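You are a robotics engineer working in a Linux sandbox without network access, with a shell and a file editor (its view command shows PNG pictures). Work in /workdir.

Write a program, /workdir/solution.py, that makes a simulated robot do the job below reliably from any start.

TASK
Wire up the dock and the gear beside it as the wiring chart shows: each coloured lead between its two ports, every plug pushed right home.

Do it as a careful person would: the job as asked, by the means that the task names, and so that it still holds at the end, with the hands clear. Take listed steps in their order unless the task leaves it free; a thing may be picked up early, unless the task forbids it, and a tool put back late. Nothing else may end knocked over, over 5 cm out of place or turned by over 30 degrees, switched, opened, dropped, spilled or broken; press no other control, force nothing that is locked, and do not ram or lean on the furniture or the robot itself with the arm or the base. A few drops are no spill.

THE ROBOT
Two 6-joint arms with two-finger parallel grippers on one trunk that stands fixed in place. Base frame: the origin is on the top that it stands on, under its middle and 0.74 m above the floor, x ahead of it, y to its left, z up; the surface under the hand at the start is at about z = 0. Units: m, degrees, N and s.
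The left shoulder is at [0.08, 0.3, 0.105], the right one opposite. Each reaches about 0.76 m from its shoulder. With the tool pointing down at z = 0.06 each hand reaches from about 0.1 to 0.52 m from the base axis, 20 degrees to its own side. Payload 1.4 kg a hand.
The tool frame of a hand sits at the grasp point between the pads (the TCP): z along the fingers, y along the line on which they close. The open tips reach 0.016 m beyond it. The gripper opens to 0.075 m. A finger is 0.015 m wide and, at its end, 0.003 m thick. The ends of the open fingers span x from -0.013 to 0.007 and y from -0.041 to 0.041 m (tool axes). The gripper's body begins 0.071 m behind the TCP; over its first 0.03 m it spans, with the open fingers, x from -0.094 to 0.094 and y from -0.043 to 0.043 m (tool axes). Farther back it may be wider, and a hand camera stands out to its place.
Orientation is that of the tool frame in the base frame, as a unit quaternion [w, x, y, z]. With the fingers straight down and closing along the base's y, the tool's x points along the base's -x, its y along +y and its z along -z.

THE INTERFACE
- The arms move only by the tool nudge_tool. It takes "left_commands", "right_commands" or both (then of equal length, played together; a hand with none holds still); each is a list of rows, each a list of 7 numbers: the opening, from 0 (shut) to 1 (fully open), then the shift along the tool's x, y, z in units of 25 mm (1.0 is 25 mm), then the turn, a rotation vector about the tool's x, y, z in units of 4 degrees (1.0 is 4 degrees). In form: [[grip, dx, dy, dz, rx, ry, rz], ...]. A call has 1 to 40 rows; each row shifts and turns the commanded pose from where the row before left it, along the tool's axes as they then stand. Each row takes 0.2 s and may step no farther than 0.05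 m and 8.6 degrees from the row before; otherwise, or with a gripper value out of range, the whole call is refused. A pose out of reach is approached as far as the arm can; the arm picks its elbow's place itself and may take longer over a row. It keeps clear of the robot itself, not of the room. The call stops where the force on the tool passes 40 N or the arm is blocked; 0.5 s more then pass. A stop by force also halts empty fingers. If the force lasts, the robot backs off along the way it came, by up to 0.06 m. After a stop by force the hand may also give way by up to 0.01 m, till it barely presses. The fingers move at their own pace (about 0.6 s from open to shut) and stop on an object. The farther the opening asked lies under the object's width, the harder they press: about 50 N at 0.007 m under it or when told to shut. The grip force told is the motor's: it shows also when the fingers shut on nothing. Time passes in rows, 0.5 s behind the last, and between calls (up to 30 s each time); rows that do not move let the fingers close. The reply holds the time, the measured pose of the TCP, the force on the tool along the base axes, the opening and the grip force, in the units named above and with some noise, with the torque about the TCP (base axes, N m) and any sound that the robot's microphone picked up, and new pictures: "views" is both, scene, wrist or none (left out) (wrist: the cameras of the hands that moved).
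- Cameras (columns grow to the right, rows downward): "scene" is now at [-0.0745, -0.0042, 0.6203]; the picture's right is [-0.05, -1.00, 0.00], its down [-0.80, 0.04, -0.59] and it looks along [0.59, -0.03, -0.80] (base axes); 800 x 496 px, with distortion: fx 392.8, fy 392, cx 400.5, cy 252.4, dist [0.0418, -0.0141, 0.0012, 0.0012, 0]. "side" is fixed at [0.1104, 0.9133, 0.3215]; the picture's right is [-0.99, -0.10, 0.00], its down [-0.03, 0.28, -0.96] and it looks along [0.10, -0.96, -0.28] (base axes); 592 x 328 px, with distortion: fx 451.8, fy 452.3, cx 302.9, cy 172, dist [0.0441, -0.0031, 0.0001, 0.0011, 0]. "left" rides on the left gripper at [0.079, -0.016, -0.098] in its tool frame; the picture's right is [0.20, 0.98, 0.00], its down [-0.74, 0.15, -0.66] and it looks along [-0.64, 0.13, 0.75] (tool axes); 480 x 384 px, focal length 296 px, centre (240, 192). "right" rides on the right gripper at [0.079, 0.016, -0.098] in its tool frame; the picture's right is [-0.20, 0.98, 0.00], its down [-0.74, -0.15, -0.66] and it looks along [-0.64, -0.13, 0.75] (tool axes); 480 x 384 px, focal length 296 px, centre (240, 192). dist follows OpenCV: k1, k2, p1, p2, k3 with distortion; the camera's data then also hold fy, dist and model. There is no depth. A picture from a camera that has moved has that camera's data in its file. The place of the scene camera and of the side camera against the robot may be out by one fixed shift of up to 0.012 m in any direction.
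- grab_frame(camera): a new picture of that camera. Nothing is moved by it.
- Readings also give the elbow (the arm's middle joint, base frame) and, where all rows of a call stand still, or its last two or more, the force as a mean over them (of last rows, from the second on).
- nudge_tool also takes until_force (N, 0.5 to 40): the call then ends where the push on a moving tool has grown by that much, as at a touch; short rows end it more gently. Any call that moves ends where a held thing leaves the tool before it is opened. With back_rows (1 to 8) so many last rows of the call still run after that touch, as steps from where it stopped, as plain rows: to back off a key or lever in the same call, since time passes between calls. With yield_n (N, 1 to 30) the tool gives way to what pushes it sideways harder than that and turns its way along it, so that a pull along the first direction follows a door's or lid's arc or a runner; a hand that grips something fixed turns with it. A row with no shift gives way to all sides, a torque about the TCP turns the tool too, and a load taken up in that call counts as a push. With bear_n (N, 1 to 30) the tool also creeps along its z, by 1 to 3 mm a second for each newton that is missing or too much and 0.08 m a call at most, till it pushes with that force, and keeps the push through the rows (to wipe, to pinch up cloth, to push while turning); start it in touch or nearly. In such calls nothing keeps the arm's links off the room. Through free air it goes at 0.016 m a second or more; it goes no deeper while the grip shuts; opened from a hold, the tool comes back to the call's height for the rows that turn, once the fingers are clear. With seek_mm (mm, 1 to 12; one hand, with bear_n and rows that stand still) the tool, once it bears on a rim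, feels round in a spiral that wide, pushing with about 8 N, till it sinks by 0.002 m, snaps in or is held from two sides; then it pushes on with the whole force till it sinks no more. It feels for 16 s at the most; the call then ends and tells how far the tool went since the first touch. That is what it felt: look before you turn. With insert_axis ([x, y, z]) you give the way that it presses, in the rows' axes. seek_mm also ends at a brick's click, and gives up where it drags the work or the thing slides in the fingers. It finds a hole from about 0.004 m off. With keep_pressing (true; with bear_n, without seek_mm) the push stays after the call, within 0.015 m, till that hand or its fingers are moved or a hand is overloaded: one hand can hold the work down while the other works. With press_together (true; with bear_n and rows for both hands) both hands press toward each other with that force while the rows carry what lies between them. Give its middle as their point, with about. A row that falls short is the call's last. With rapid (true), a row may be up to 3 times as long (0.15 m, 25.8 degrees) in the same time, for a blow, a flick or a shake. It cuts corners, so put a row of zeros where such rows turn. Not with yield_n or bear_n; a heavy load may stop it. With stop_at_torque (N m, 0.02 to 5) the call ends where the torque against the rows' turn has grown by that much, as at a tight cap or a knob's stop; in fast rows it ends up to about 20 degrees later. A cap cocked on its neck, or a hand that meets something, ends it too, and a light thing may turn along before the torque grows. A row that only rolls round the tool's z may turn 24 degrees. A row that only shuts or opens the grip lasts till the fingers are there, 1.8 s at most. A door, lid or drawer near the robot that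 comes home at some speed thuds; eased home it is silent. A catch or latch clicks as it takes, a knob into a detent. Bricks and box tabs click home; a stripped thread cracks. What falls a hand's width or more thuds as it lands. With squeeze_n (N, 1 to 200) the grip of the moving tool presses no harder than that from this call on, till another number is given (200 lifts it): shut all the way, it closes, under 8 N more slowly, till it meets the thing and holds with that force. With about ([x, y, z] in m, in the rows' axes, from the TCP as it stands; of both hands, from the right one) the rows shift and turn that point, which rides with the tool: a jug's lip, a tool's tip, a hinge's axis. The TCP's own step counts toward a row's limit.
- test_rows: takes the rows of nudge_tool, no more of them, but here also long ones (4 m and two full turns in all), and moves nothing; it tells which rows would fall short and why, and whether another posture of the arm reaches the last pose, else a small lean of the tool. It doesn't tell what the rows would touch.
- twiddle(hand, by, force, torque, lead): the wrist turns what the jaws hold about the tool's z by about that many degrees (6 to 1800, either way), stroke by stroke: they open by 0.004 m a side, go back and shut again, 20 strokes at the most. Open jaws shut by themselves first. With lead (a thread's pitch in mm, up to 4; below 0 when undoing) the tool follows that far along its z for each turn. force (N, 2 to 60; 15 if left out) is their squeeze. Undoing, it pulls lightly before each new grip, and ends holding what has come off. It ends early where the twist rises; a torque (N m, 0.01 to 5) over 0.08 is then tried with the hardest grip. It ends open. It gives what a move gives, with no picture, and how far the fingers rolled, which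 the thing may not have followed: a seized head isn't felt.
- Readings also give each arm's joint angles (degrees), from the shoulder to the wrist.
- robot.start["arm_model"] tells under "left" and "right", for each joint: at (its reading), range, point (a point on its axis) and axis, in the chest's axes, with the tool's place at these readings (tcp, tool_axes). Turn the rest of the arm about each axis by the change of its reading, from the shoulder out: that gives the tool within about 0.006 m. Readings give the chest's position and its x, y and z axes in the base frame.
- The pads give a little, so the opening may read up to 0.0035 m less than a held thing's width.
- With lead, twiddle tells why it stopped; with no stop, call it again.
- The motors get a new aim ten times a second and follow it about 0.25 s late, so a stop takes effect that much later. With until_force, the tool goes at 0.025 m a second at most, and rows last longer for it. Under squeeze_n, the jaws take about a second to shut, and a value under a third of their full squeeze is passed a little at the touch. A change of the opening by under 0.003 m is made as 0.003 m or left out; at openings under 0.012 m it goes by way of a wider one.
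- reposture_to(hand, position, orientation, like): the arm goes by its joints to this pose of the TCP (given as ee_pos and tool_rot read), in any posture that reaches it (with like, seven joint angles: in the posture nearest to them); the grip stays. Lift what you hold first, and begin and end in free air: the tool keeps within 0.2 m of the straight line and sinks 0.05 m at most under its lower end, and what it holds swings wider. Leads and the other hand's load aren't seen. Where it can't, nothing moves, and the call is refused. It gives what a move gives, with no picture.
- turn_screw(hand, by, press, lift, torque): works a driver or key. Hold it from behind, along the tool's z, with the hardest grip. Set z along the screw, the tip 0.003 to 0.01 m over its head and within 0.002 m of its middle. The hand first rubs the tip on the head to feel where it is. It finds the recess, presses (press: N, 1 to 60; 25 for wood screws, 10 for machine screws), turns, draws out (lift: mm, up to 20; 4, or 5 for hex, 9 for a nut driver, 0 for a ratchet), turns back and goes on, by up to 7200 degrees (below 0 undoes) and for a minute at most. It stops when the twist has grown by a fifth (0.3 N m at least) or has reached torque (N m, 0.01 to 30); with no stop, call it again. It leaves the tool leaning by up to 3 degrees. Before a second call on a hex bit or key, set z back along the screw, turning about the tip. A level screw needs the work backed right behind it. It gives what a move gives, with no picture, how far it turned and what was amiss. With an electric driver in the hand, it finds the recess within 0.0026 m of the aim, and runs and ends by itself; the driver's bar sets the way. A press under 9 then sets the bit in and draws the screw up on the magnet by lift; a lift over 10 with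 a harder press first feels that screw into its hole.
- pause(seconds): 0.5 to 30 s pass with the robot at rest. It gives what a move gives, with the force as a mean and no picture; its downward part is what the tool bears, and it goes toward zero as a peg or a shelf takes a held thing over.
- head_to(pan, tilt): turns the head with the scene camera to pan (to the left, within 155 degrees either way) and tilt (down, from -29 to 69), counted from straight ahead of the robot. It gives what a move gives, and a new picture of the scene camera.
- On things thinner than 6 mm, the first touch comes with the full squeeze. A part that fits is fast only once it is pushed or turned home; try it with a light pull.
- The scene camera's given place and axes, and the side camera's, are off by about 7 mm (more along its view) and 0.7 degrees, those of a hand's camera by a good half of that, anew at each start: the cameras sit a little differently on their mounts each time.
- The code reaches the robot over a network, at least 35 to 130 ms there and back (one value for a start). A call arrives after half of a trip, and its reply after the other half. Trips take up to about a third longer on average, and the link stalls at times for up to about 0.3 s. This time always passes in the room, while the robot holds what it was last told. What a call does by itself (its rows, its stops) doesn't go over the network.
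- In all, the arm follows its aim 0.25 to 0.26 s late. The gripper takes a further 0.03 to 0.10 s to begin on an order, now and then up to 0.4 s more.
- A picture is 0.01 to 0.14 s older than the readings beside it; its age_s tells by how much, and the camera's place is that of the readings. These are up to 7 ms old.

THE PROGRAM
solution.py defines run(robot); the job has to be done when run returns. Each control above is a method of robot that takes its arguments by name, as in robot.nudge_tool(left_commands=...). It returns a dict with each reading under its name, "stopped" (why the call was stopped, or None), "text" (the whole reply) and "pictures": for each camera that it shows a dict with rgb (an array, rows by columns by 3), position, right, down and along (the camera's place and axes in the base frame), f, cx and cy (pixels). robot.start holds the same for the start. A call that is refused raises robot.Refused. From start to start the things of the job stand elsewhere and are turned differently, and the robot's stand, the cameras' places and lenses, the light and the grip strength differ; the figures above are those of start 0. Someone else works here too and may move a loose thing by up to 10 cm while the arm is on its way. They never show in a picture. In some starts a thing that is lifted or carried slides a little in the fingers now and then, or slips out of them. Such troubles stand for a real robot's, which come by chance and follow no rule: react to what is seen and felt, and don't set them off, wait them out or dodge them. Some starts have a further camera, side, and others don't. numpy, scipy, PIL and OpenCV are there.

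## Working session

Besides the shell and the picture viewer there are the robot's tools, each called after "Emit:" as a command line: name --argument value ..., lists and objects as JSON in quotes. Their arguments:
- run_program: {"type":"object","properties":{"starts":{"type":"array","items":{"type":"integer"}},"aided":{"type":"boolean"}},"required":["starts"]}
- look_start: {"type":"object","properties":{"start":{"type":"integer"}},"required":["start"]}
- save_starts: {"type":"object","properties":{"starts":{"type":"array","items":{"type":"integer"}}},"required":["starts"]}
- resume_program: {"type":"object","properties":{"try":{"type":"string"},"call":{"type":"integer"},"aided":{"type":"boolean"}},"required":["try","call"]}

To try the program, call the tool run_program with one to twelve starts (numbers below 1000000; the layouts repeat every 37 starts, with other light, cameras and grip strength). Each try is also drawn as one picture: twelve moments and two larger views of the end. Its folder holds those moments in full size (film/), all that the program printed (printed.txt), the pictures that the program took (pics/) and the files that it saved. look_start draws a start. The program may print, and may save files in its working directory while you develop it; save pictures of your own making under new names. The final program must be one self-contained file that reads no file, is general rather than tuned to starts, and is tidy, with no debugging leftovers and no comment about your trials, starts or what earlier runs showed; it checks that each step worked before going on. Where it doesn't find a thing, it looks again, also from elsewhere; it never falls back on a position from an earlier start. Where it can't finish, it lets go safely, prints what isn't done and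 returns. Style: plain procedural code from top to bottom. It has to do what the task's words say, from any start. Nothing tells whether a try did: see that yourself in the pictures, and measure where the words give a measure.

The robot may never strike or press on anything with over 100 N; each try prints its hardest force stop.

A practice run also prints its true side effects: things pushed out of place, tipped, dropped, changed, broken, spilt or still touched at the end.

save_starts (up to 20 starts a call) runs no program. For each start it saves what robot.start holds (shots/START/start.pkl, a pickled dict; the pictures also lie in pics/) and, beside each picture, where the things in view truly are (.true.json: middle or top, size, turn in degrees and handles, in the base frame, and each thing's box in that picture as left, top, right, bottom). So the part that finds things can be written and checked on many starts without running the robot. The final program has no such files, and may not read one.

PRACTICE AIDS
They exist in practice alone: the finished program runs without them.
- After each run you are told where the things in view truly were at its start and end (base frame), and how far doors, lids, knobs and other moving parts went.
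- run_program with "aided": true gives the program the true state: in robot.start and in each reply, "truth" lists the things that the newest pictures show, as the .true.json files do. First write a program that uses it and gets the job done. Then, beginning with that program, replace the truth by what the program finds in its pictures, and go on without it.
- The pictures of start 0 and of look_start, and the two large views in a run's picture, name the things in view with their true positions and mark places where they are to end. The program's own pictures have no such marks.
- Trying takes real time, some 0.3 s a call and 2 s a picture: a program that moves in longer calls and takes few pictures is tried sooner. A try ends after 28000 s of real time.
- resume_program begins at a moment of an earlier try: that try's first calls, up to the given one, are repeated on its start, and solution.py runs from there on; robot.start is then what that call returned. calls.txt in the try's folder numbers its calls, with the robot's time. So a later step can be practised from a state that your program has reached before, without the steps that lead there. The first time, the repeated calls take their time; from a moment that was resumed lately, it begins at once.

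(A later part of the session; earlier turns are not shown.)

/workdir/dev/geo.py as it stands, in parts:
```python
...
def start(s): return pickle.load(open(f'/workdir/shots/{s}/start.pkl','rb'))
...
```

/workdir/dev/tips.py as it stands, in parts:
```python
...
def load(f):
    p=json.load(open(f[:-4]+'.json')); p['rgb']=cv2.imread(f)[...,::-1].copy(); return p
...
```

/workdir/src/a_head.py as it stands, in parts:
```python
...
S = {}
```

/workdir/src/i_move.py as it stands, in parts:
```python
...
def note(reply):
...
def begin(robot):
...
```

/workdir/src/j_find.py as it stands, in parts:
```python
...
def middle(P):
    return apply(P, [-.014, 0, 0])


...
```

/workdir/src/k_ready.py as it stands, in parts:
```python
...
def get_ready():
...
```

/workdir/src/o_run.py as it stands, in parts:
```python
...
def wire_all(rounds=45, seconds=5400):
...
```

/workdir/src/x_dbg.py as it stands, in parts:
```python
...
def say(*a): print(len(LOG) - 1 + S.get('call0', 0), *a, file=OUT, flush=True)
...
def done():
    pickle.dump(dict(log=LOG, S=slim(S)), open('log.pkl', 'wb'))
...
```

```bash
cd /workdir; grep -v ">>" runs/078_start266/dbg.txt | grep -v "look_at_port" | cut -c1-160 | head -20; cat > src/t11.py <<'E'
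_fp=find_plugs
def find_plugs(view,colour,most=8):
    return [p for p in _fp(view,colour,most) if middle(p['P'])[0]>-.335 or (KEEP_SCENE and 'dist' in view['pic'])]
def run(robot):
    class R: start=pickle.load(open('/workdir/shots/266/start.pkl','rb'))
    begin(R); S['robot']=robot; note(robot.start); S['aim']=dict(S['q'])
    S['home']=set(range(12))-{6}; S['snapped']=set(S['home'])
    global check_ports
    check_ports=lambda *a:None
    try:
        say(get_ready(), S['wiring'])
        wire_all(4); print(S['home'])
    finally: done()
KEEP_SCENE=False
E
./mk t11.py
```

```text
64 get_ready -> None  t 1147 cpu 3.5
64 None {'green': [0, 2], 'blue': [1, 3], 'red': [4, 7], 'yellow': [5, 8], 'black': [6, 10], 'purple': [9, 11]}
65 choose_plug -> black [-367.2 -159.7    6.5] yaw 121.4 pitch 0.0 roll 0.0 sure 0.80 [6] t 1148 
66 look_closely right -> black [-363.4 -163.8    6.5] yaw 123.2 pitch 0.0 roll 0.0 sure 1.06 clutter 0 t 1152 
66 pass_on right 0 -> None  t 1152 
70 take right 0.0153 -> 0.0024 off [1.3 3.2 2.6] F [ 2.  0. 10.] t 1163 
74 drag_cord right -> [-290.6 -387.6    6.5] yaw 107.1 pitch 0.0 roll 0.0  t 1171 
77 look_closely right -> black [-417.1 -401.1    6.5] yaw 175.9 pitch 0.0 roll 0.0 sure 0.82 clutter 0 t 1186 
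81 take right 0.0240 -> 0.0117 off [-0.1  0.4  0.4] F [0. 2. 2.] t 1197 
84 rear_rise right black -> 0.0030 tilt 29.8 tcp in plug [-26.9   0.   12.3] t 1205 
86   sight True [-0.   0.1 -0.6]
90   feel [-8.7 -1.8  5.9] [ 6.2 -1.8 14.4] [ 7.9 -2.5 15.6] [ 8.8 -3.1 16.2] [ 5.2 -4.8 16.6] True
91   sight True [-0.1  0.4  0.2]
94   peck 0.0 0.3 [-8.2 -3.2 -1.4] [-1.3 -1.4  0.8] [-0.7 -0.4 -1.8] [ 0.7 -1.9  0.2] [-9.  0. -2.]
99   peck 0.0 -0.7 [-3.4 -1.1  0.7] [-2.9 -1.5 -2. ] [-1.1 -0.9 -2. ] [ 1.  -2.1 -0. ] [-5.  2.  1.]
104   peck 0.0 1.3 [-4.  -1.3  2.3] [-1.2 -0.5  2.2] [-1.1 -0.5  1.4] [ 2.9 -1.9  4.5] [-6.  0. -2.]
112   push True [ 5.5 -2.5  5. ] [ 7.3 -2.7  5.6] [ 9.9 -3.1  6.2] [13.5 -3.   7. ] [14.6 -3.7  7.2] [ 9.4 -2.   4.2]STOP [ 9.5 -2.2  4.9] [ 9.1 -1.9  4.2]
112 plug_in right black 6 -> True  t 1235 
```

Emit:
resume_program --try "runs/075_start266" --call 884

```text
start 266: the program ran to its end; ended at 1250 s after 200 calls; force stops 0; side effects: none; picture: runs/079_start266/film.png
truly, at the start (base frame, m): green lead middle [0.418, 0.015, 0.003]; green plug middle [0.381, 0.16, 0.006], turned 4.0 degrees; green plug middle [0.434, 0.156, 0.006], turned 4.0 degrees; blue lead middle [0.137, 0.02, 0.003]; blue plug middle [0.102, 0.163, 0.006], turned 4.0 degrees; blue plug middle [0.154, 0.158, 0.006], turned 4.0 degrees; red lead middle [0.279, -0.169, 0.003]; red plug middle [0.329, -0.031, 0.006], turned -30.0 degrees; red plug middle [0.37, -0.064, 0.006], turned -30.0 degrees; yellow lead middle [0.277, -0.283, 0.005]; yellow plug middle [0.237, -0.141, 0.007], turned 5.0 degrees; yellow plug middle [0.29, -0.142, 0.007], turned 6.0 degrees; black lead middle [0.234, -0.369, 0.003]; black plug middle [0.136, -0.258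, 0.007], turned 33.0 degrees; black plug middle [0.185, -0.241, 0.007], turned 29.0 degrees; purple lead middle [0.425, -0.46, 0.003]
truly, at the end (base frame, m): green lead middle [0.327, 0.126, 0.012]; green plug middle [0.458, 0.245, 0.03], turned -90.0 degrees; green plug middle [0.458, 0.015, 0.03], turned -90.0 degrees; blue lead middle [0.32, 0.038, 0.013]; blue plug middle [0.456, 0.125, 0.03], turned -90.0 degrees; blue plug middle [0.455, -0.035, 0.03], turned -90.0 degrees; red lead middle [0.322, -0.182, 0.012]; red plug middle [0.455, -0.085, 0.03], turned -90.0 degrees; red plug middle [0.455, -0.267, 0.03], turned -90.0 degrees; yellow lead middle [0.338, -0.282, 0.012]; yellow plug middle [0.457, -0.135, 0.03], turned -89.0 degrees; yellow plug middle [0.457, -0.352, 0.03], turned -89.0 degrees; black lead middle [0.346, -0.338, 0.016]; black plug middle [0.456, -0.185, 0.03], turned -89.0 degrees; black plug middle [0.456, -0.496, 0.03], turned -91.0 degrees; purple lead middle [0.319, -0.469, 0.011]
{0, 1, 2, 3, 4, 5, 6, 7, 8, 9, 10, 11}
```

```bash
cd /workdir; grep -v ">>" runs/079_start266/dbg.txt | grep -v "look_at_port" | cut -c1-160 | head -30; sed -i 's/KEEP_SCENE=False/KEEP_SCENE=True/' src/t11.py; ./mk t11.py
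```

```text
64 get_ready -> None  t 1146 cpu 3.1
64 None {'green': [0, 2], 'blue': [1, 3], 'red': [4, 7], 'yellow': [5, 8], 'black': [6, 10], 'purple': [9, 11]}
65 choose_plug -> None None t 1148 
70 choose_plug -> None None t 1157 
80 take right 0.0150 -> 0.0019 off [-0.1  2.4  1.6] F [-2. -2.  7.] t 1183 
84 drag_cord right 0.0400 -> [-243.2 -290.     6.5] yaw 139.9 pitch 0.0 roll 0.0  t 1188 
84 follow_lead black None -> black [-243.2 -290.     6.5] yaw 139.9 pitch 0.0 roll 0.0 sure -1.00  t 1188 
87 look_closely right -> black [-285.1 -216.     6.5] yaw 114.5 pitch 0.0 roll 0.0 sure 1.02 clutter 0 t 1199 
91 take right 0.0255 -> 0.0129 off [-1.5 -0.2  1.9] F [ 5.  3. 13.] t 1208 
94 carry right 0.0255 -> True  t 1212 
98 take_in_two_grips right 0.0255 -> 0.0119 [-212.5 -211.     6.5] yaw 90.0 pitch 0.0 roll 0.0 off [0.7 0.2 0. ] t 1218 
101 rear_rise right black -> 0.0030 tilt 30.3 tcp in plug [-26.8   0.   11.9] t 1224 
103   sight True [ 0.   1.1 -0.2]
107   feel [-10.   -1.1   5. ] [ 6.3  1.6 15.4] [ 7.6  1.1 16.3] [ 8.4  0.7 16.8] [ 5.8 -0.  17.6] True
108   sight True [0.2 0.1 0.1]
111   peck 0.0 0.3 [-6.8 -1.8 -1.3] [-1.4 -0.3  1.4] [ 0.1 -0.9  0.7] [ 3.6 -1.7  2.8] [-11.  -2.  -2.]
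118   push True [ 4.9 -2.4  3.8] [ 6.6 -2.5  4.2] [12.4 -2.7  5.1] [14.7 -3.6  5.7] [ 9.8 -1.9  2.8]STOP [ 9.8 -1.8  3.5] [ 9.4 -1.8  2.6]
118 plug_in right black 6 -> True  t 1240 
```

Emit:
resume_program --try "runs/075_start266" --call 884

```text
start 266: the program ran to its end; ended at 1280 s after 181 calls; force stops 0; side effects: none; picture: runs/080_start266/film.png
truly, at the start (base frame, m): green lead middle [0.418, 0.015, 0.003]; green plug middle [0.381, 0.16, 0.006], turned 4.0 degrees; green plug middle [0.434, 0.156, 0.006], turned 4.0 degrees; blue lead middle [0.137, 0.02, 0.003]; blue plug middle [0.102, 0.163, 0.006], turned 4.0 degrees; blue plug middle [0.154, 0.158, 0.006], turned 4.0 degrees; red lead middle [0.279, -0.169, 0.003]; red plug middle [0.329, -0.031, 0.006], turned -30.0 degrees; red plug middle [0.37, -0.064, 0.006], turned -30.0 degrees; yellow lead middle [0.277, -0.283, 0.005]; yellow plug middle [0.237, -0.141, 0.007], turned 5.0 degrees; yellow plug middle [0.29, -0.142, 0.007], turned 6.0 degrees; black lead middle [0.234, -0.369, 0.003]; black plug middle [0.136, -0.258, 0.007], turned 33.0 degrees; black plug middle [0.185, -0.241, 0.007], turned 29.0 degrees; purple lead middle [0.425, -0.46, 0.003]
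truly, at the end (base frame, m): green lead middle [0.327, 0.126, 0.012]; green plug middle [0.458, 0.245, 0.03], turned -90.0 degrees; green plug middle [0.458, 0.015, 0.03], turned -90.0 degrees; blue lead middle [0.32, 0.038, 0.013]; blue plug middle [0.456, 0.125, 0.03], turned -90.0 degrees; blue plug middle [0.455, -0.035, 0.03], turned -90.0 degrees; red lead middle [0.322, -0.182, 0.012]; red plug middle [0.455, -0.085, 0.03], turned -90.0 degrees; red plug middle [0.455, -0.267, 0.03], turned -90.0 degrees; yellow lead middle [0.344, -0.288, 0.012]; yellow plug middle [0.457, -0.135, 0.03], turned -89.0 degrees; yellow plug middle [0.457, -0.352, 0.03], turned -90.0 degrees; black lead middle [0.362, -0.352, 0.03]; black plug middle [0.456, -0.185, 0.03], turned -89.0 degrees; black plug middle [0.456, -0.496, 0.03], turned -91.0 degrees; purple lead middle [0.341, -0.427, 0.026]
{0, 1, 2, 3, 4, 5, 6, 7, 8, 9, 10, 11}
```

```bash
cd /workdir; grep -v ">>" runs/080_start266/dbg.txt | grep -v "look_at_port" | cut -c1-160 | head -30; ./mkfinal
```

```text
64 get_ready -> None  t 1146 cpu 3.2
64 None {'green': [0, 2], 'blue': [1, 3], 'red': [4, 7], 'yellow': [5, 8], 'black': [6, 10], 'purple': [9, 11]}
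65 choose_plug -> black [-367.2 -160.3    6.5] yaw 122.1 pitch 0.0 roll 0.0 sure 0.81 [6] t 1148 
68 look_closely right -> None None t 1157 
73 choose_plug -> black [-365.  -160.5    6.5] yaw 122.3 pitch 0.0 roll 0.0 sure 0.81 [6] t 1166 
84 take right 0.0155 -> 0.0000 off [-0.8  1.6  4.4] F [ 5. -0. 14.] t 1191 
91 take right 0.0155 -> 0.0024 off [-0.7  3.2  5. ] F [ 6.  0. 19.] t 1199 
95 drag_cord right 0.0400 -> [-286.8 -395.7    6.5] yaw 108.0 pitch 0.0 roll 0.0  t 1208 
95 follow_lead black -> black [-286.8 -395.7    6.5] yaw 108.0 pitch 0.0 roll 0.0 sure -1.00  t 1208 
98 look_closely right -> black [-296.9 -454.1    6.5] yaw 124.0 pitch 0.0 roll 0.0 sure 0.87 clutter 0 t 1218 
102 take right 0.0240 -> 0.0119 off [0.1 0.  0.2] F [-1.  3.  1.] t 1226 
105 carry right 0.0240 -> True  t 1232 
107 pass_on right 1 -> [-169.   -87.1    6.5] yaw 84.0 pitch 0.0 roll 0.0  t 1234 
108 look_closely right -> black [-167.5 -119.9    6.5] yaw 68.4 pitch 0.0 roll 0.0 sure 0.85 clutter 0 t 1240 
112 take right 0.0240 -> 0.0117 off [0.5 0.9 0. ] F [ 2. -2.  2.] t 1247 
115 rear_rise right black -> 0.0015 tilt 45.3 tcp in plug [-26.    0.   10.8] t 1252 
117   sight True [ 0.3  0.8 -1.1]
122   feel [-11.3  -4.7   2.2] [ 1.  -2.6 11.3] [ 4.4 -3.4 14.8] [ 5.6 -4.1 15.6] [ 5.7 -4.1 15.9] [ 2.8 -4.4 15.8] True
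123   sight True [ 0.2 -1.3 -0.2]
126   peck 0.0 0.3 [-8.2 -1.6 -2.7] [-1.  -1.5  0.9] [ 1.5 -1.6  0.5] [ 3.9 -3.1  2.8] [-3.  2.  0.]
133   push True [ 5.9 -3.6  3.8] [ 7.4 -3.8  3.9] [11.2 -3.8  4.9] [13.8 -4.8  5.9] [12.6 -4.5  3.9] [ 9.8 -2.9  2.1] [ 8.6 -1.9  1.5]
133 plug_in right black 6 -> True  t 1270 
```

```bash
cd /workdir; ./mkfinal; mkdir -p old/src_081; cp src/*.py old/src_081/; python3 -c "import ast;ast.parse(open('solution.py').read())"; awk 'length>160' solution.py | wc -l; grep -c "dbg\|pickle\|open(" solution.py; cat dev/purp.py | head -30
```

```text
2
0
import sys,glob,cv2,numpy as np,os
ims=[]
for d in sorted(glob.glob('runs/%03d_*'%int(sys.argv[1]))):
    fs=sorted(glob.glob(d+'/pics/*_right.png'),key=lambda f:int(os.path.basename(f).split('_')[0]))
    im=cv2.imread(fs[-2])[90:250,60:480]
    cv2.putText(im,d[-3:],(5,15),0,.5,(255,255,255),1); ims.append(cv2.resize(im,None,fx=1.2,fy=1.2,interpolation=cv2.INTER_CUBIC))
while len(ims)%3: ims.append(ims[0]*0)
cv2.imwrite('v/a.png',np.vstack([np.hstack(ims[i:i+3]) for i in range(0,len(ims),3)]))
```

Emit:
run_program --starts '[303,269,270,271,272,273,274,275,276,277,278,279]'

```text
start 303: the program ran to its end; ended at 1234 s after 1041 calls; force stops 0; side effects: none; picture: runs/081_start303/film.png
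truly, at the start (base frame, m): green lead middle [0.418, 0.015, 0.003]; green plug middle [0.381, 0.16, 0.006], turned 4.0 degrees; green plug middle [0.434, 0.156, 0.006], turned 4.0 degrees; blue lead middle [0.137, 0.02, 0.003]; blue plug middle [0.102, 0.163, 0.006], turned 4.0 degrees; blue plug middle [0.154, 0.158, 0.006], turned 4.0 degrees; red lead middle [0.279, -0.169, 0.003]; red plug middle [0.329, -0.031, 0.006], turned -30.0 degrees; red plug middle [0.37, -0.064, 0.006], turned -30.0 degrees; yellow lead middle [0.277, -0.283, 0.005]; yellow plug middle [0.237, -0.141, 0.007], turned 5.0 degrees; yellow plug middle [0.29, -0.142, 0.007], turned 6.0 degrees; black lead middle [0.234, -0.369, 0.003]; black plug middle [0.136, -0.258, 0.007], turned 33.0 degrees; black plug middle [0.185, -0.241, 0.007], turned 29.0 degrees; purple lead middle [0.425, -0.46, 0.003]
truly, at the end (base frame, m): green lead middle [0.326, 0.124, 0.013]; green plug middle [0.458, 0.245, 0.03], turned -90.0 degrees; green plug middle [0.458, 0.015, 0.03], turned -90.0 degrees; blue lead middle [0.32, 0.038, 0.014]; blue plug middle [0.456, 0.125, 0.03], turned -90.0 degrees; blue plug middle [0.456, -0.035, 0.03], turned -90.0 degrees; red lead middle [0.322, -0.181, 0.012]; red plug middle [0.456, -0.085, 0.03], turned -90.0 degrees; red plug middle [0.455, -0.267, 0.03], turned -90.0 degrees; yellow lead middle [0.382, -0.288, 0.02]; yellow plug middle [0.457, -0.352, 0.031], turned -90.0 degrees; yellow plug middle [0.457, -0.135, 0.03], turned -89.0 degrees; black lead middle [0.372, -0.34, 0.023]; black plug middle [0.456, -0.185, 0.03], turned -90.0 degrees; black plug middle [0.455, -0.496, 0.031], turned -90.0 degrees; purple lead middle [0.321, -0.476, 0.01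]

start 269: the program ran to its end; ended at 851 s after 647 calls; force stops 0; side effects: none; picture: runs/081_start269/film.png
truly, at the start (base frame, m): green lead middle [0.297, 0.313, 0.003]; green plug middle [0.323, 0.46, 0.006], turned -20.0 degrees; green plug middle [0.369, 0.435, 0.006], turned -20.0 degrees; blue lead middle [0.176, 0.289, 0.003]; blue plug middle [0.142, 0.431, 0.006], turned 4.0 degrees; red lead middle [0.37, -0.081, 0.003]; red plug middle [0.364, 0.035, 0.006], turned 22.0 degrees; red plug middle [0.415, 0.047, 0.006], turned 22.0 degrees; yellow lead middle [0.161, -0.052, 0.003]; yellow plug middle [0.199, 0.092, 0.007], turned -25.0 degrees; yellow plug middle [0.243, 0.063, 0.007], turned -25.0 degrees; black lead middle [0.198, -0.286, 0.003]; black plug middle [0.18, -0.141, 0.007], turned -3.0 degrees; black plug middle [0.231, -0.151, 0.007], turned -3.0 degrees; purple lead middle [0.357, -0.323, 0.003]; purple plug middle [0.323, -0.18, 0.007], turned 3.0 degrees
truly, at the end (base frame, m): green lead middle [0.327, 0.326, 0.012]; green plug middle [0.458, 0.445, 0.03], turned -90.0 degrees; green plug middle [0.458, 0.215, 0.03], turned -90.0 degrees; blue lead middle [0.32, 0.238, 0.013]; blue plug middle [0.455, 0.325, 0.03], turned -90.0 degrees; blue plug middle [0.456, 0.165, 0.03], turned -90.0 degrees; red lead middle [0.333, 0.047, 0.012]; red plug middle [0.455, 0.115, 0.03], turned -90.0 degrees; red plug middle [0.455, -0.067, 0.03], turned -90.0 degrees; yellow lead middle [0.325, -0.049, 0.013]; yellow plug middle [0.458, 0.065, 0.03], turned -90.0 degrees; yellow plug middle [0.458, -0.152, 0.03], turned -90.0 degrees; black lead middle [0.34, -0.144, 0.014]; black plug middle [0.456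, 0.015, 0.03], turned -89.0 degrees; black plug middle [0.456, -0.296, 0.03], turned -90.0 degrees; purple lead middle [0.32, -0.278, 0.013]

start 270: the program ran to its end; ended at 748 s after 615 calls; force stops 0; side effects: none; picture: runs/081_start270/film.png
truly, at the start (base frame, m): green lead middle [0.247, 0.149, 0.003]; green plug middle [0.147, 0.252, 0.006], turned -4.0 degrees; green plug middle [0.199, 0.241, 0.006], turned -4.0 degrees; blue lead middle [0.265, 0.283, 0.003]; blue plug middle [0.289, 0.428, 0.006], turned -23.0 degrees; blue plug middle [0.333, 0.4, 0.006], turned -23.0 degrees; red lead middle [0.294, -0.071, 0.003]; red plug middle [0.285, 0.075, 0.006], turned -6.0 degrees; red plug middle [0.335, 0.061, 0.006], turned -6.0 degrees; yellow lead middle [0.15, -0.156, 0.003]; yellow plug middle [0.145, -0.007, 0.007], turned -8.0 degrees; yellow plug middle [0.195, -0.022, 0.007], turned -8.0 degrees; black lead middle [0.267, -0.362, 0.004]; black plug middle [0.185, -0.237, 0.007], turned 23.0 degrees; black plug middle [0.237, -0.228, 0.007], turned 22.0 degrees; purple lead middle [0.352, -0.448, 0.004]
truly, at the end (base frame, m): green lead middle [0.283, 0.208, 0.013]; green plug middle [0.408, 0.345, 0.03], turned -90.0 degrees; green plug middle [0.408, 0.115, 0.03], turned -90.0 degrees; blue lead middle [0.274, 0.119, 0.011]; blue plug middle [0.405, 0.225, 0.03], turned -90.0 degrees; blue plug middle [0.405, 0.065, 0.03], turned -90.0 degrees; red lead middle [0.289, -0.09, 0.013]; red plug middle [0.405, 0.015, 0.03], turned -90.0 degrees; red plug middle [0.406, -0.167, 0.03], turned -90.0 degrees; yellow lead middle [0.281, -0.159, 0.013]; yellow plug middle [0.408, -0.035, 0.03], turned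 -90.0 degrees; yellow plug middle [0.407, -0.252, 0.03], turned -90.0 degrees; black lead middle [0.292, -0.254, 0.012]; black plug middle [0.406, -0.085, 0.03], turned -90.0 degrees; black plug middle [0.406, -0.396, 0.03], turned -90.0 degrees; purple lead middle [0.283, -0.363, 0.012]

start 271: the program ran to its end; ended at 922 s after 739 calls; force stops 1, the hardest at 42 N; side effects: none; picture: runs/081_start271/film.png
truly, at the start (base frame, m): green lead middle [0.41, 0.149, 0.005]; green plug middle [0.461, 0.238, 0.006], turned 0.0 degrees; green plug middle [0.513, 0.23, 0.006], turned 0.0 degrees; blue lead middle [0.349, 0.009, 0.003]; blue plug middle [0.242, 0.11, 0.006], turned 37.0 degrees; blue plug middle [0.289, 0.135, 0.006], turned 37.0 degrees; red lead middle [0.311, -0.276, 0.003]; red plug middle [0.357, -0.137, 0.006], turned -30.0 degrees; red plug middle [0.399, -0.17, 0.006], turned -27.0 degrees; yellow lead middle [0.281, -0.32, 0.004]; yellow plug middle [0.227, -0.182, 0.007], turned 12.0 degrees; yellow plug middle [0.28, -0.178, 0.007], turned 14.0 degrees; black lead middle [0.101, -0.488, 0.003]; black plug middle [0.156, -0.352, 0.007], turned -32.0 degrees; black plug middle [0.196, -0.386, 0.007], turned -32.0 degrees; purple lead middle [0.321, -0.629, 0.003]
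truly, at the end (base frame, m): green lead middle [0.368, 0.043, 0.016]; green plug middle [0.458, 0.145, 0.03], turned -90.0 degrees; green plug middle [0.458, -0.085, 0.03], turned -90.0 degrees; blue lead middle [0.32, -0.062, 0.012]; blue plug middle [0.455, 0.025, 0.03], turned -90.0 degrees; blue plug middle [0.455, -0.135, 0.03], turned -90.0 degrees; red lead middle [0.325, -0.294, 0.011]; red plug middle [0.455, -0.185, 0.031], turned -90.0 degrees; red plug middle [0.456, -0.367, 0.03], turned -90.0 degrees; yellow lead middle [0.328, -0.344, 0.012]; yellow plug middle [0.458, -0.235, 0.03], turned -90.0 degrees; yellow plug middle [0.457, -0.452, 0.03], turned -90.0 degrees; black lead middle [0.339, -0.443, 0.015]; black plug middle [0.456, -0.285, 0.03], turned -90.0 degrees; black plug middle [0.456, -0.596, 0.03], turned -90.0 degrees; purple lead middle [0.319, -0.581, 0.012]

start 272: the program ran to its end; ended at 1032 s after 775 calls; force stops 0; side effects: none; picture: runs/081_start272/film.png
truly, at the start (base frame, m): green lead middle [0.345, 0.381, 0.003]; green plug middle [0.389, 0.523, 0.006], turned -27.0 degrees; green plug middle [0.432, 0.493, 0.006], turned -27.0 degrees; blue lead middle [0.204, 0.329, 0.003]; blue plug middle [0.133, 0.462, 0.006], turned 6.0 degrees; blue plug middle [0.185, 0.459, 0.006], turned 6.0 degrees; red lead middle [0.348, 0.048, 0.003]; red plug middle [0.321, 0.171, 0.006], turned 20.0 degrees; red plug middle [0.373, 0.18, 0.006], turned 20.0 degrees; yellow lead middle [0.244, 0.07, 0.003]; yellow plug middle [0.192, 0.211, 0.007], turned 4.0 degrees; yellow plug middle [0.244, 0.207, 0.007], turned 4.0 degrees; black lead middle [0.182, -0.179, 0.003]; black plug middle [0.228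, -0.039, 0.007], turned -28.0 degrees; black plug middle [0.27, -0.071, 0.007], turned -28.0 degrees; purple lead middle [0.41, -0.184, 0.003]
truly, at the end (base frame, m): green lead middle [0.326, 0.425, 0.013]; green plug middle [0.458, 0.545, 0.03], turned -90.0 degrees; green plug middle [0.458, 0.315, 0.03], turned -90.0 degrees; blue lead middle [0.323, 0.323, 0.012]; blue plug middle [0.455, 0.425, 0.03], turned -90.0 degrees; blue plug middle [0.455, 0.265, 0.03], turned -90.0 degrees; red lead middle [0.332, 0.14, 0.012]; red plug middle [0.455, 0.215, 0.03], turned -90.0 degrees; red plug middle [0.455, 0.033, 0.03], turned -90.0 degrees; yellow lead middle [0.326, 0.046, 0.014]; yellow plug middle [0.457, 0.165, 0.03], turned -90.0 degrees; yellow plug middle [0.458, -0.052, 0.03], turned -90.0 degrees; black lead middle [0.34, -0.044, 0.014]; black plug middle [0.456, 0.115, 0.03], turned -90.0 degrees; black plug middle [0.456, -0.196, 0.03], turned -90.0 degrees; purple lead middle [0.331, -0.186, 0.019]

start 273: the program ran to its end; ended at 1002 s after 725 calls; force stops 0; side effects: none; picture: runs/081_start273/film.png
truly, at the start (base frame, m): green lead middle [0.368, 0.005, 0.003]; green plug middle [0.322, 0.147, 0.006], turned 8.0 degrees; green plug middle [0.375, 0.147, 0.006], turned 8.0 degrees; blue lead middle [0.139, -0.008, 0.003]; blue plug middle [0.196, 0.126, 0.006], turned -33.0 degrees; blue plug middle [0.236, 0.091, 0.006], turned -33.0 degrees; red lead middle [0.37, -0.396, 0.003]; red plug middle [0.372, -0.258, 0.006], turned -11.0 degrees; red plug middle [0.42, -0.259, 0.006], turned -15.0 degrees; yellow lead middle [0.284, -0.335, 0.003]; yellow plug middle [0.246, -0.189, 0.007], turned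 6.0 degrees; yellow plug middle [0.299, -0.197, 0.007], turned 4.0 degrees; black lead middle [0.159, -0.518, 0.003]; black plug middle [0.145, -0.372, 0.007], turned -4.0 degrees; black plug middle [0.196, -0.384, 0.007], turned -4.0 degrees; purple lead middle [0.433, -0.659, 0.003]
truly, at the end (base frame, m): green lead middle [0.327, 0.02, 0.013]; green plug middle [0.458, 0.145, 0.03], turned -90.0 degrees; green plug middle [0.458, -0.085, 0.03], turned -90.0 degrees; blue lead middle [0.32, -0.059, 0.012]; blue plug middle [0.455, 0.025, 0.03], turned -90.0 degrees; blue plug middle [0.455, -0.135, 0.03], turned -90.0 degrees; red lead middle [0.327, -0.299, 0.013]; red plug middle [0.455, -0.185, 0.03], turned -90.0 degrees; red plug middle [0.455, -0.367, 0.03], turned -90.0 degrees; yellow lead middle [0.325, -0.34, 0.012]; yellow plug middle [0.458, -0.235, 0.03], turned -90.0 degrees; yellow plug middle [0.457, -0.452, 0.03], turned -90.0 degrees; black lead middle [0.339, -0.443, 0.015]; black plug middle [0.456, -0.285, 0.03], turned -90.0 degrees; black plug middle [0.456, -0.596, 0.03], turned -90.0 degrees; purple lead middle [0.32, -0.564, 0.012]

start 274: the program ran to its end; ended at 861 s after 622 calls; force stops 0; side effects: none; picture: runs/081_start274/film.png
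truly, at the start (base frame, m): green lead middle [0.439, 0.176, 0.024]; green plug middle [0.376, 0.295, 0.006], turned 32.0 degrees; green plug middle [0.425, 0.316, 0.006], turned 32.0 degrees; blue lead middle [0.372, 0.245, 0.003]; blue plug middle [0.341, 0.389, 0.006], turned 2.0 degrees; blue plug middle [0.393, 0.383, 0.006], turned 2.0 degrees; red lead middle [0.316, -0.158, 0.003]; red plug middle [0.366, -0.021, 0.006], turned -30.0 degrees; red plug middle [0.407, -0.054, 0.006], turned -30.0 degrees; yellow lead middle [0.194, -0.185, 0.004]; yellow plug middle [0.208, -0.039, 0.007], turned -15.0 degrees; yellow plug middle [0.256, -0.06, 0.007], turned -15.0 degrees; black lead middle [0.173, -0.333, 0.003]; black plug middle [0.163, -0.187, 0.007], turned -6.0 degrees; black plug middle [0.213, -0.2, 0.007], turned -6.0 degrees; purple lead middle [0.357, -0.377, 0.003]
truly, at the end (base frame, m): green lead middle [0.35, 0.195, 0.013]; green plug middle [0.458, 0.345, 0.029], turned -23.0 degrees; green plug middle [0.458, 0.115, 0.03], turned 81.0 degrees; blue lead middle [0.342, 0.141, 0.013]; blue plug middle [0.455, 0.225, 0.03], turned -90.0 degrees; blue plug middle [0.456, 0.065, 0.03], turned -90.0 degrees; red lead middle [0.322, -0.083, 0.012]; red plug middle [0.455, 0.015, 0.03], turned -90.0 degrees; red plug middle [0.455, -0.167, 0.03], turned -90.0 degrees; yellow lead middle [0.421, -0.16, 0.024]; yellow plug middle [0.458, -0.035, 0.03], turned -90.0 degrees; yellow plug middle [0.458, -0.252, 0.03], turned -90.0 degrees; black lead middle [0.339, -0.243, 0.014]; black plug middle [0.456, -0.085, 0.03], turned -89.0 degrees; black plug middle [0.455, -0.396, 0.029], turned -90.0 degrees; purple lead middle [0.319, -0.382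, 0.012]

start 275: the program ran to its end; ended at 1409 s after 957 calls; force stops 0; side effects: none; picture: runs/081_start275/film.png
truly, at the start (base frame, m): green lead middle [0.43, 0.47, 0.003]; green plug middle [0.376, 0.601, 0.006], turned 25.0 degrees; green plug middle [0.426, 0.615, 0.006], turned 25.0 degrees; blue lead middle [0.204, 0.334, 0.003]; blue plug middle [0.146, 0.468, 0.006], turned 13.0 degrees; blue plug middle [0.199, 0.473, 0.006], turned 13.0 degrees; red lead middle [0.334, 0.061, 0.003]; red plug middle [0.355, 0.206, 0.006], turned -18.0 degrees; red plug middle [0.401, 0.183, 0.006], turned -18.0 degrees; yellow lead middle [0.183, 0.083, 0.003]; yellow plug middle [0.252, 0.215, 0.007], turned -37.0 degrees; yellow plug middle [0.288, 0.178, 0.007], turned -37.0 degrees; black lead middle [0.335, -0.266, 0.003]; black plug middle [0.309, -0.122, 0.007], turned 0.0 degrees; black plug middle [0.361, -0.13, 0.007], turned 0.0 degrees; purple lead middle [0.435, -0.26, 0.003]
truly, at the end (base frame, m): green lead middle [0.349, 0.425, 0.014]; green plug middle [0.458, 0.315, 0.03], turned -90.0 degrees; green plug middle [0.458, 0.545, 0.03], turned -90.0 degrees; blue lead middle [0.322, 0.332, 0.012]; blue plug middle [0.455, 0.425, 0.03], turned -90.0 degrees; blue plug middle [0.455, 0.265, 0.03], turned -90.0 degrees; red lead middle [0.329, 0.093, 0.013]; red plug middle [0.455, 0.215, 0.03], turned -90.0 degrees; red plug middle [0.455, 0.033, 0.03], turned -90.0 degrees; yellow lead middle [0.325, 0.063, 0.014]; yellow plug middle [0.458, 0.165, 0.03], turned -90.0 degrees; yellow plug middle [0.457, -0.052, 0.03], turned -90.0 degrees; black lead middle [0.36, -0.041, 0.028]; black plug middle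 [0.456, -0.196, 0.03], turned -90.0 degrees; black plug middle [0.455, 0.115, 0.031], turned -89.0 degrees; purple lead middle [0.322, -0.158, 0.014]

start 276: the program ran to its end; ended at 832 s after 635 calls; force stops 1, the hardest at 40 N; side effects: none; picture: runs/081_start276/film.png
truly, at the start (base frame, m): green lead middle [0.367, 0.092, 0.003]; green plug middle [0.36, 0.241, 0.006], turned -7.0 degrees; green plug middle [0.41, 0.227, 0.006], turned -7.0 degrees; blue lead middle [0.319, 0.227, 0.003]; blue plug middle [0.358, 0.342, 0.006], turned 2.0 degrees; blue plug middle [0.411, 0.335, 0.006], turned 2.0 degrees; red lead middle [0.39, -0.072, 0.003]; red plug middle [0.376, 0.073, 0.006], turned -4.0 degrees; red plug middle [0.427, 0.062, 0.006], turned -5.0 degrees; yellow lead middle [0.227, -0.176, 0.003]; yellow plug middle [0.222, -0.027, 0.007], turned -8.0 degrees; yellow plug middle [0.272, -0.042, 0.007], turned -8.0 degrees; black lead middle [0.155, -0.393, 0.003]; black plug middle [0.22, -0.261, 0.007], turned -36.0 degrees; black plug middle [0.257, -0.298, 0.007], turned -36.0 degrees; purple lead middle [0.379, -0.448, 0.003]
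truly, at the end (base frame, m): green lead middle [0.327, 0.22, 0.012]; green plug middle [0.458, 0.345, 0.03], turned -89.0 degrees; green plug middle [0.458, 0.115, 0.03], turned -90.0 degrees; blue lead middle [0.333, 0.171, 0.012]; blue plug middle [0.455, 0.225, 0.03], turned -90.0 degrees; blue plug middle [0.455, 0.065, 0.03], turned -90.0 degrees; red lead middle [0.331, -0.092, 0.012]; red plug middle [0.455, 0.015, 0.03], turned -90.0 degrees; red plug middle [0.455, -0.167, 0.03], turned -91.0 degrees; yellow lead middle [0.324, -0.149, 0.014]; yellow plug middle [0.457, -0.035, 0.03], turned -90.0 degrees; yellow plug middle [0.457, -0.252, 0.03], turned -90.0 degrees; black lead middle [0.339, -0.242, 0.014]; black plug middle [0.456, -0.085, 0.03], turned -89.0 degrees; black plug middle [0.456, -0.396, 0.03], turned -90.0 degrees; purple lead middle [0.319, -0.378, 0.012]

start 277: the program ran to its end; ended at 893 s after 800 calls; force stops 0; side effects: none; picture: runs/081_start277/film.png
truly, at the start (base frame, m): green lead middle [0.329, 0.164, 0.003]; green plug middle [0.4, 0.296, 0.006], turned -38.0 degrees; green plug middle [0.436, 0.257, 0.006], turned -38.0 degrees; blue lead middle [0.165, 0.102, 0.003]; blue plug middle [0.154, 0.248, 0.006], turned -6.0 degrees; blue plug middle [0.205, 0.235, 0.006], turned -6.0 degrees; red lead middle [0.441, -0.154, 0.003]; red plug middle [0.404, -0.027, 0.006], turned 27.0 degrees; red plug middle [0.454, -0.011, 0.006], turned 26.0 degrees; yellow lead middle [0.22, -0.19, 0.003]; yellow plug middle [0.203, -0.038, 0.007], turned -16.0 degrees; yellow plug middle [0.251, -0.06, 0.007], turned -16.0 degrees; black lead middle [0.138, -0.416, 0.003]; black plug middle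 [0.137, -0.269, 0.007], turned -10.0 degrees; black plug middle [0.187, -0.286, 0.007], turned -10.0 degrees; purple lead middle [0.32, -0.52, 0.003]
truly, at the end (base frame, m): green lead middle [0.326, 0.126, 0.014]; green plug middle [0.458, 0.245, 0.03], turned -90.0 degrees; green plug middle [0.458, 0.015, 0.03], turned -90.0 degrees; blue lead middle [0.32, 0.039, 0.012]; blue plug middle [0.455, 0.125, 0.03], turned -90.0 degrees; blue plug middle [0.455, -0.035, 0.03], turned -90.0 degrees; red lead middle [0.324, -0.159, 0.012]; red plug middle [0.455, -0.085, 0.03], turned -90.0 degrees; red plug middle [0.455, -0.267, 0.03], turned -90.0 degrees; yellow lead middle [0.326, -0.259, 0.013]; yellow plug middle [0.458, -0.135, 0.03], turned -90.0 degrees; yellow plug middle [0.457, -0.352, 0.03], turned -90.0 degrees; black lead middle [0.339, -0.342, 0.014]; black plug middle [0.456, -0.185, 0.03], turned -90.0 degrees; black plug middle [0.455, -0.496, 0.03], turned -90.0 degrees; purple lead middle [0.319, -0.477, 0.012]

start 278: the program ran to its end; ended at 728 s after 541 calls; force stops 0; side effects: none; picture: runs/081_start278/film.png
truly, at the start (base frame, m): green lead middle [0.296, 0.341, 0.003]; green plug middle [0.344, 0.483, 0.006], turned -26.0 degrees; green plug middle [0.385, 0.451, 0.006], turned -30.0 degrees; blue lead middle [0.236, 0.31, 0.004]; blue plug middle [0.173, 0.444, 0.006], turned 15.0 degrees; blue plug middle [0.226, 0.448, 0.006], turned 14.0 degrees; red lead middle [0.374, -0.07, 0.003]; red plug middle [0.358, 0.075, 0.006], turned -4.0 degrees; red plug middle [0.409, 0.064, 0.006], turned -4.0 degrees; yellow lead middle [0.225, 0.038, 0.003]; yellow plug middle [0.209, 0.189, 0.007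], turned -22.0 degrees; yellow plug middle [0.254, 0.162, 0.007], turned -22.0 degrees; black lead middle [0.202, -0.196, 0.003]; black plug middle [0.151, -0.059, 0.007], turned 10.0 degrees; black plug middle [0.204, -0.057, 0.007], turned 10.0 degrees; purple lead middle [0.442, -0.322, 0.003]
truly, at the end (base frame, m): green lead middle [0.326, 0.325, 0.014]; green plug middle [0.458, 0.445, 0.03], turned -90.0 degrees; green plug middle [0.458, 0.215, 0.03], turned -90.0 degrees; blue lead middle [0.32, 0.238, 0.012]; blue plug middle [0.455, 0.325, 0.03], turned -90.0 degrees; blue plug middle [0.455, 0.165, 0.03], turned -90.0 degrees; red lead middle [0.322, 0.016, 0.012]; red plug middle [0.455, 0.115, 0.03], turned -89.0 degrees; red plug middle [0.456, -0.067, 0.03], turned -90.0 degrees; yellow lead middle [0.328, -0.063, 0.013]; yellow plug middle [0.457, 0.065, 0.03], turned -90.0 degrees; yellow plug middle [0.458, -0.152, 0.03], turned -90.0 degrees; black lead middle [0.339, -0.142, 0.014]; black plug middle [0.456, 0.015, 0.03], turned -89.0 degrees; black plug middle [0.456, -0.296, 0.03], turned -90.0 degrees; purple lead middle [0.324, -0.262, 0.013]

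start 279: the program ran to its end; ended at 1122 s after 1011 calls; force stops 0; side effects: none; picture: runs/081_start279/film.png
truly, at the start (base frame, m): green lead middle [0.232, 0.021, 0.004]; green plug middle [0.278, 0.165, 0.006], turned -21.0 degrees; green plug middle [0.317, 0.13, 0.006], turned -26.0 degrees; blue lead middle [0.252, 0.109, 0.004]; blue plug middle [0.256, 0.26, 0.006], turned -12.0 degrees; blue plug middle [0.303, 0.232, 0.006], turned -9.0 degrees; red lead middle [0.291, -0.2, 0.003]; red plug middle [0.318, -0.055, 0.006], turned -21.0 degrees; red plug middle [0.363, -0.082, 0.006], turned -21.0 degrees; yellow lead middle [0.201, -0.279, 0.003]; yellow plug middle [0.174, -0.133, 0.007], turned 1.0 degrees; yellow plug middle [0.226, -0.14, 0.007], turned -3.0 degrees; black lead middle [0.261, -0.532, 0.003]; black plug middle [0.231, -0.396, 0.007], turned 24.0 degrees; purple lead middle [0.367, -0.527, 0.003]; purple plug middle [0.311, -0.397, 0.007], turned 20.0 degrees
truly, at the end (base frame, m): green lead middle [0.287, 0.115, 0.014]; green plug middle [0.408, 0.245, 0.03], turned -90.0 degrees; green plug middle [0.408, 0.015, 0.03], turned -90.0 degrees; blue lead middle [0.31, 0.068, 0.016]; blue plug middle [0.405, 0.125, 0.03], turned -90.0 degrees; blue plug middle [0.405, -0.035, 0.03], turned -90.0 degrees; red lead middle [0.272, -0.176, 0.011]; red plug middle [0.405, -0.085, 0.03], turned -90.0 degrees; red plug middle [0.405, -0.267, 0.03], turned -90.0 degrees; yellow lead middle [0.295, -0.243, 0.011]; yellow plug middle [0.407, -0.352, 0.03], turned -90.0 degrees; yellow plug middle [0.408, -0.135, 0.03], turned -90.0 degrees; black lead middle [0.324, -0.34, 0.02]; black plug middle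 [0.406, -0.185, 0.03], turned -90.0 degrees; black plug middle [0.406, -0.496, 0.03], turned -91.0 degrees; purple lead middle [0.28, -0.514, 0.011]
```

```bash
cd /workdir; diff solution.py runs/081_start303/solution.py && echo same; cat dev/purp.py; rm -f v/a.png; python3 dev/purp.py 81; ls -la v/a.png
```

```text
same
import sys,glob,cv2,numpy as np,os
ims=[]
for d in sorted(glob.glob('runs/%03d_*'%int(sys.argv[1]))):
    fs=sorted(glob.glob(d+'/pics/*_right.png'),key=lambda f:int(os.path.basename(f).split('_')[0]))
    im=cv2.imread(fs[-2])[90:250,60:480]
    cv2.putText(im,d[-3:],(5,15),0,.5,(255,255,255),1); ims.append(cv2.resize(im,None,fx=1.2,fy=1.2,interpolation=cv2.INTER_CUBIC))
while len(ims)%3: ims.append(ims[0]*0)
cv2.imwrite('v/a.png',np.vstack([np.hstack(ims[i:i+3]) for i in range(0,len(ims),3)]))
-rw-r--r-- 1 agent agent 1557372 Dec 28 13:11 v/a.png
```

View /workdir/v/a.png

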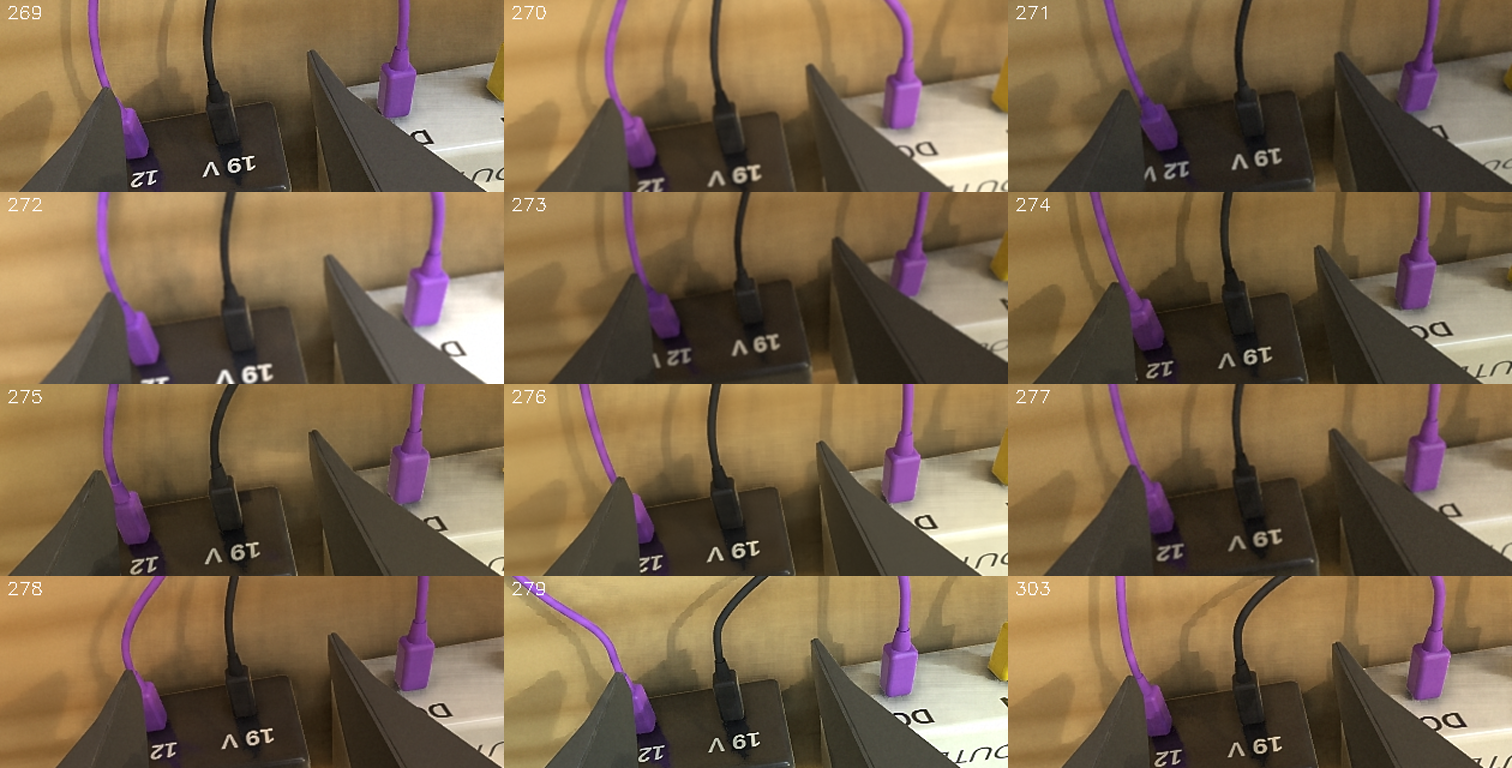

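```bash
cd /workdir; wc -l solution.py; python3 -m pyflakes solution.py 2>/dev/null | head; grep -nE "open\(|imwrite|imread|pickle|np\.load|np\.save|truth|DEBUG|dbg|debug" solution.py | head; echo ---; grep -niE "#.*(trial|start [0-9]|earlier run|run [0-9]|tried in)" solution.py | head; echo ---; grep -n "print(" solution.py; echo ---; sed -n 1,40p solution.py; echo ---; for d in runs/081_*; do echo "$d: $(tail -n 2 $d/printed.txt | tr '\n' '|' | cut -c1-200)"; done
```

```text
2016 solution.py
---
---
2009:        print('Nothing is wired:', trouble)
2014:                print(f'Not done: the {colour_of(port)} lead is not in the {label} port of the {device}')
---
from itertools import islice, product

import numpy as np
import cv2
from scipy.optimize import least_squares, linear_sum_assignment
from scipy.spatial.distance import cdist

HANDS = ('left', 'right')
S = {}


# ---------------------------------------------------------------- geometry

def rot(v):
    return cv2.Rodrigues(np.array(v, float))[0]


def turn_of(R):
    """Rotation vector of a rotation matrix."""
    v = np.array([R[2, 1] - R[1, 2], R[0, 2] - R[2, 0], R[1, 0] - R[0, 1]]) / 2
    s, c = np.linalg.norm(v), (np.trace(R) - 1) / 2
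    return v * np.arctan2(s, c) / s if s > 1e-7 else cv2.Rodrigues(np.ascontiguousarray(R))[0].ravel()


def frame(p=(0, 0, 0), R=np.eye(3)):
    T = np.eye(4)
    T[:3, :3], T[:3, 3] = R, p
    return T


def inv(T):
    return frame(-T[:3, :3].T @ T[:3, 3], T[:3, :3].T)


def apply(T, points):
    return np.asarray(points) @ T[:3, :3].T + T[:3, 3]


def moved(T, x):
    """T shifted by x[:3] and turned about its own origin by x[3:], both in the outer frame."""
---
runs/081_start269: 
runs/081_start270: 
runs/081_start271: 
runs/081_start272: 
runs/081_start273: 
runs/081_start274: 
runs/081_start275: 
runs/081_start276: 
runs/081_start277: 
runs/081_start278: 
runs/081_start279: 
runs/081_start303: 
```

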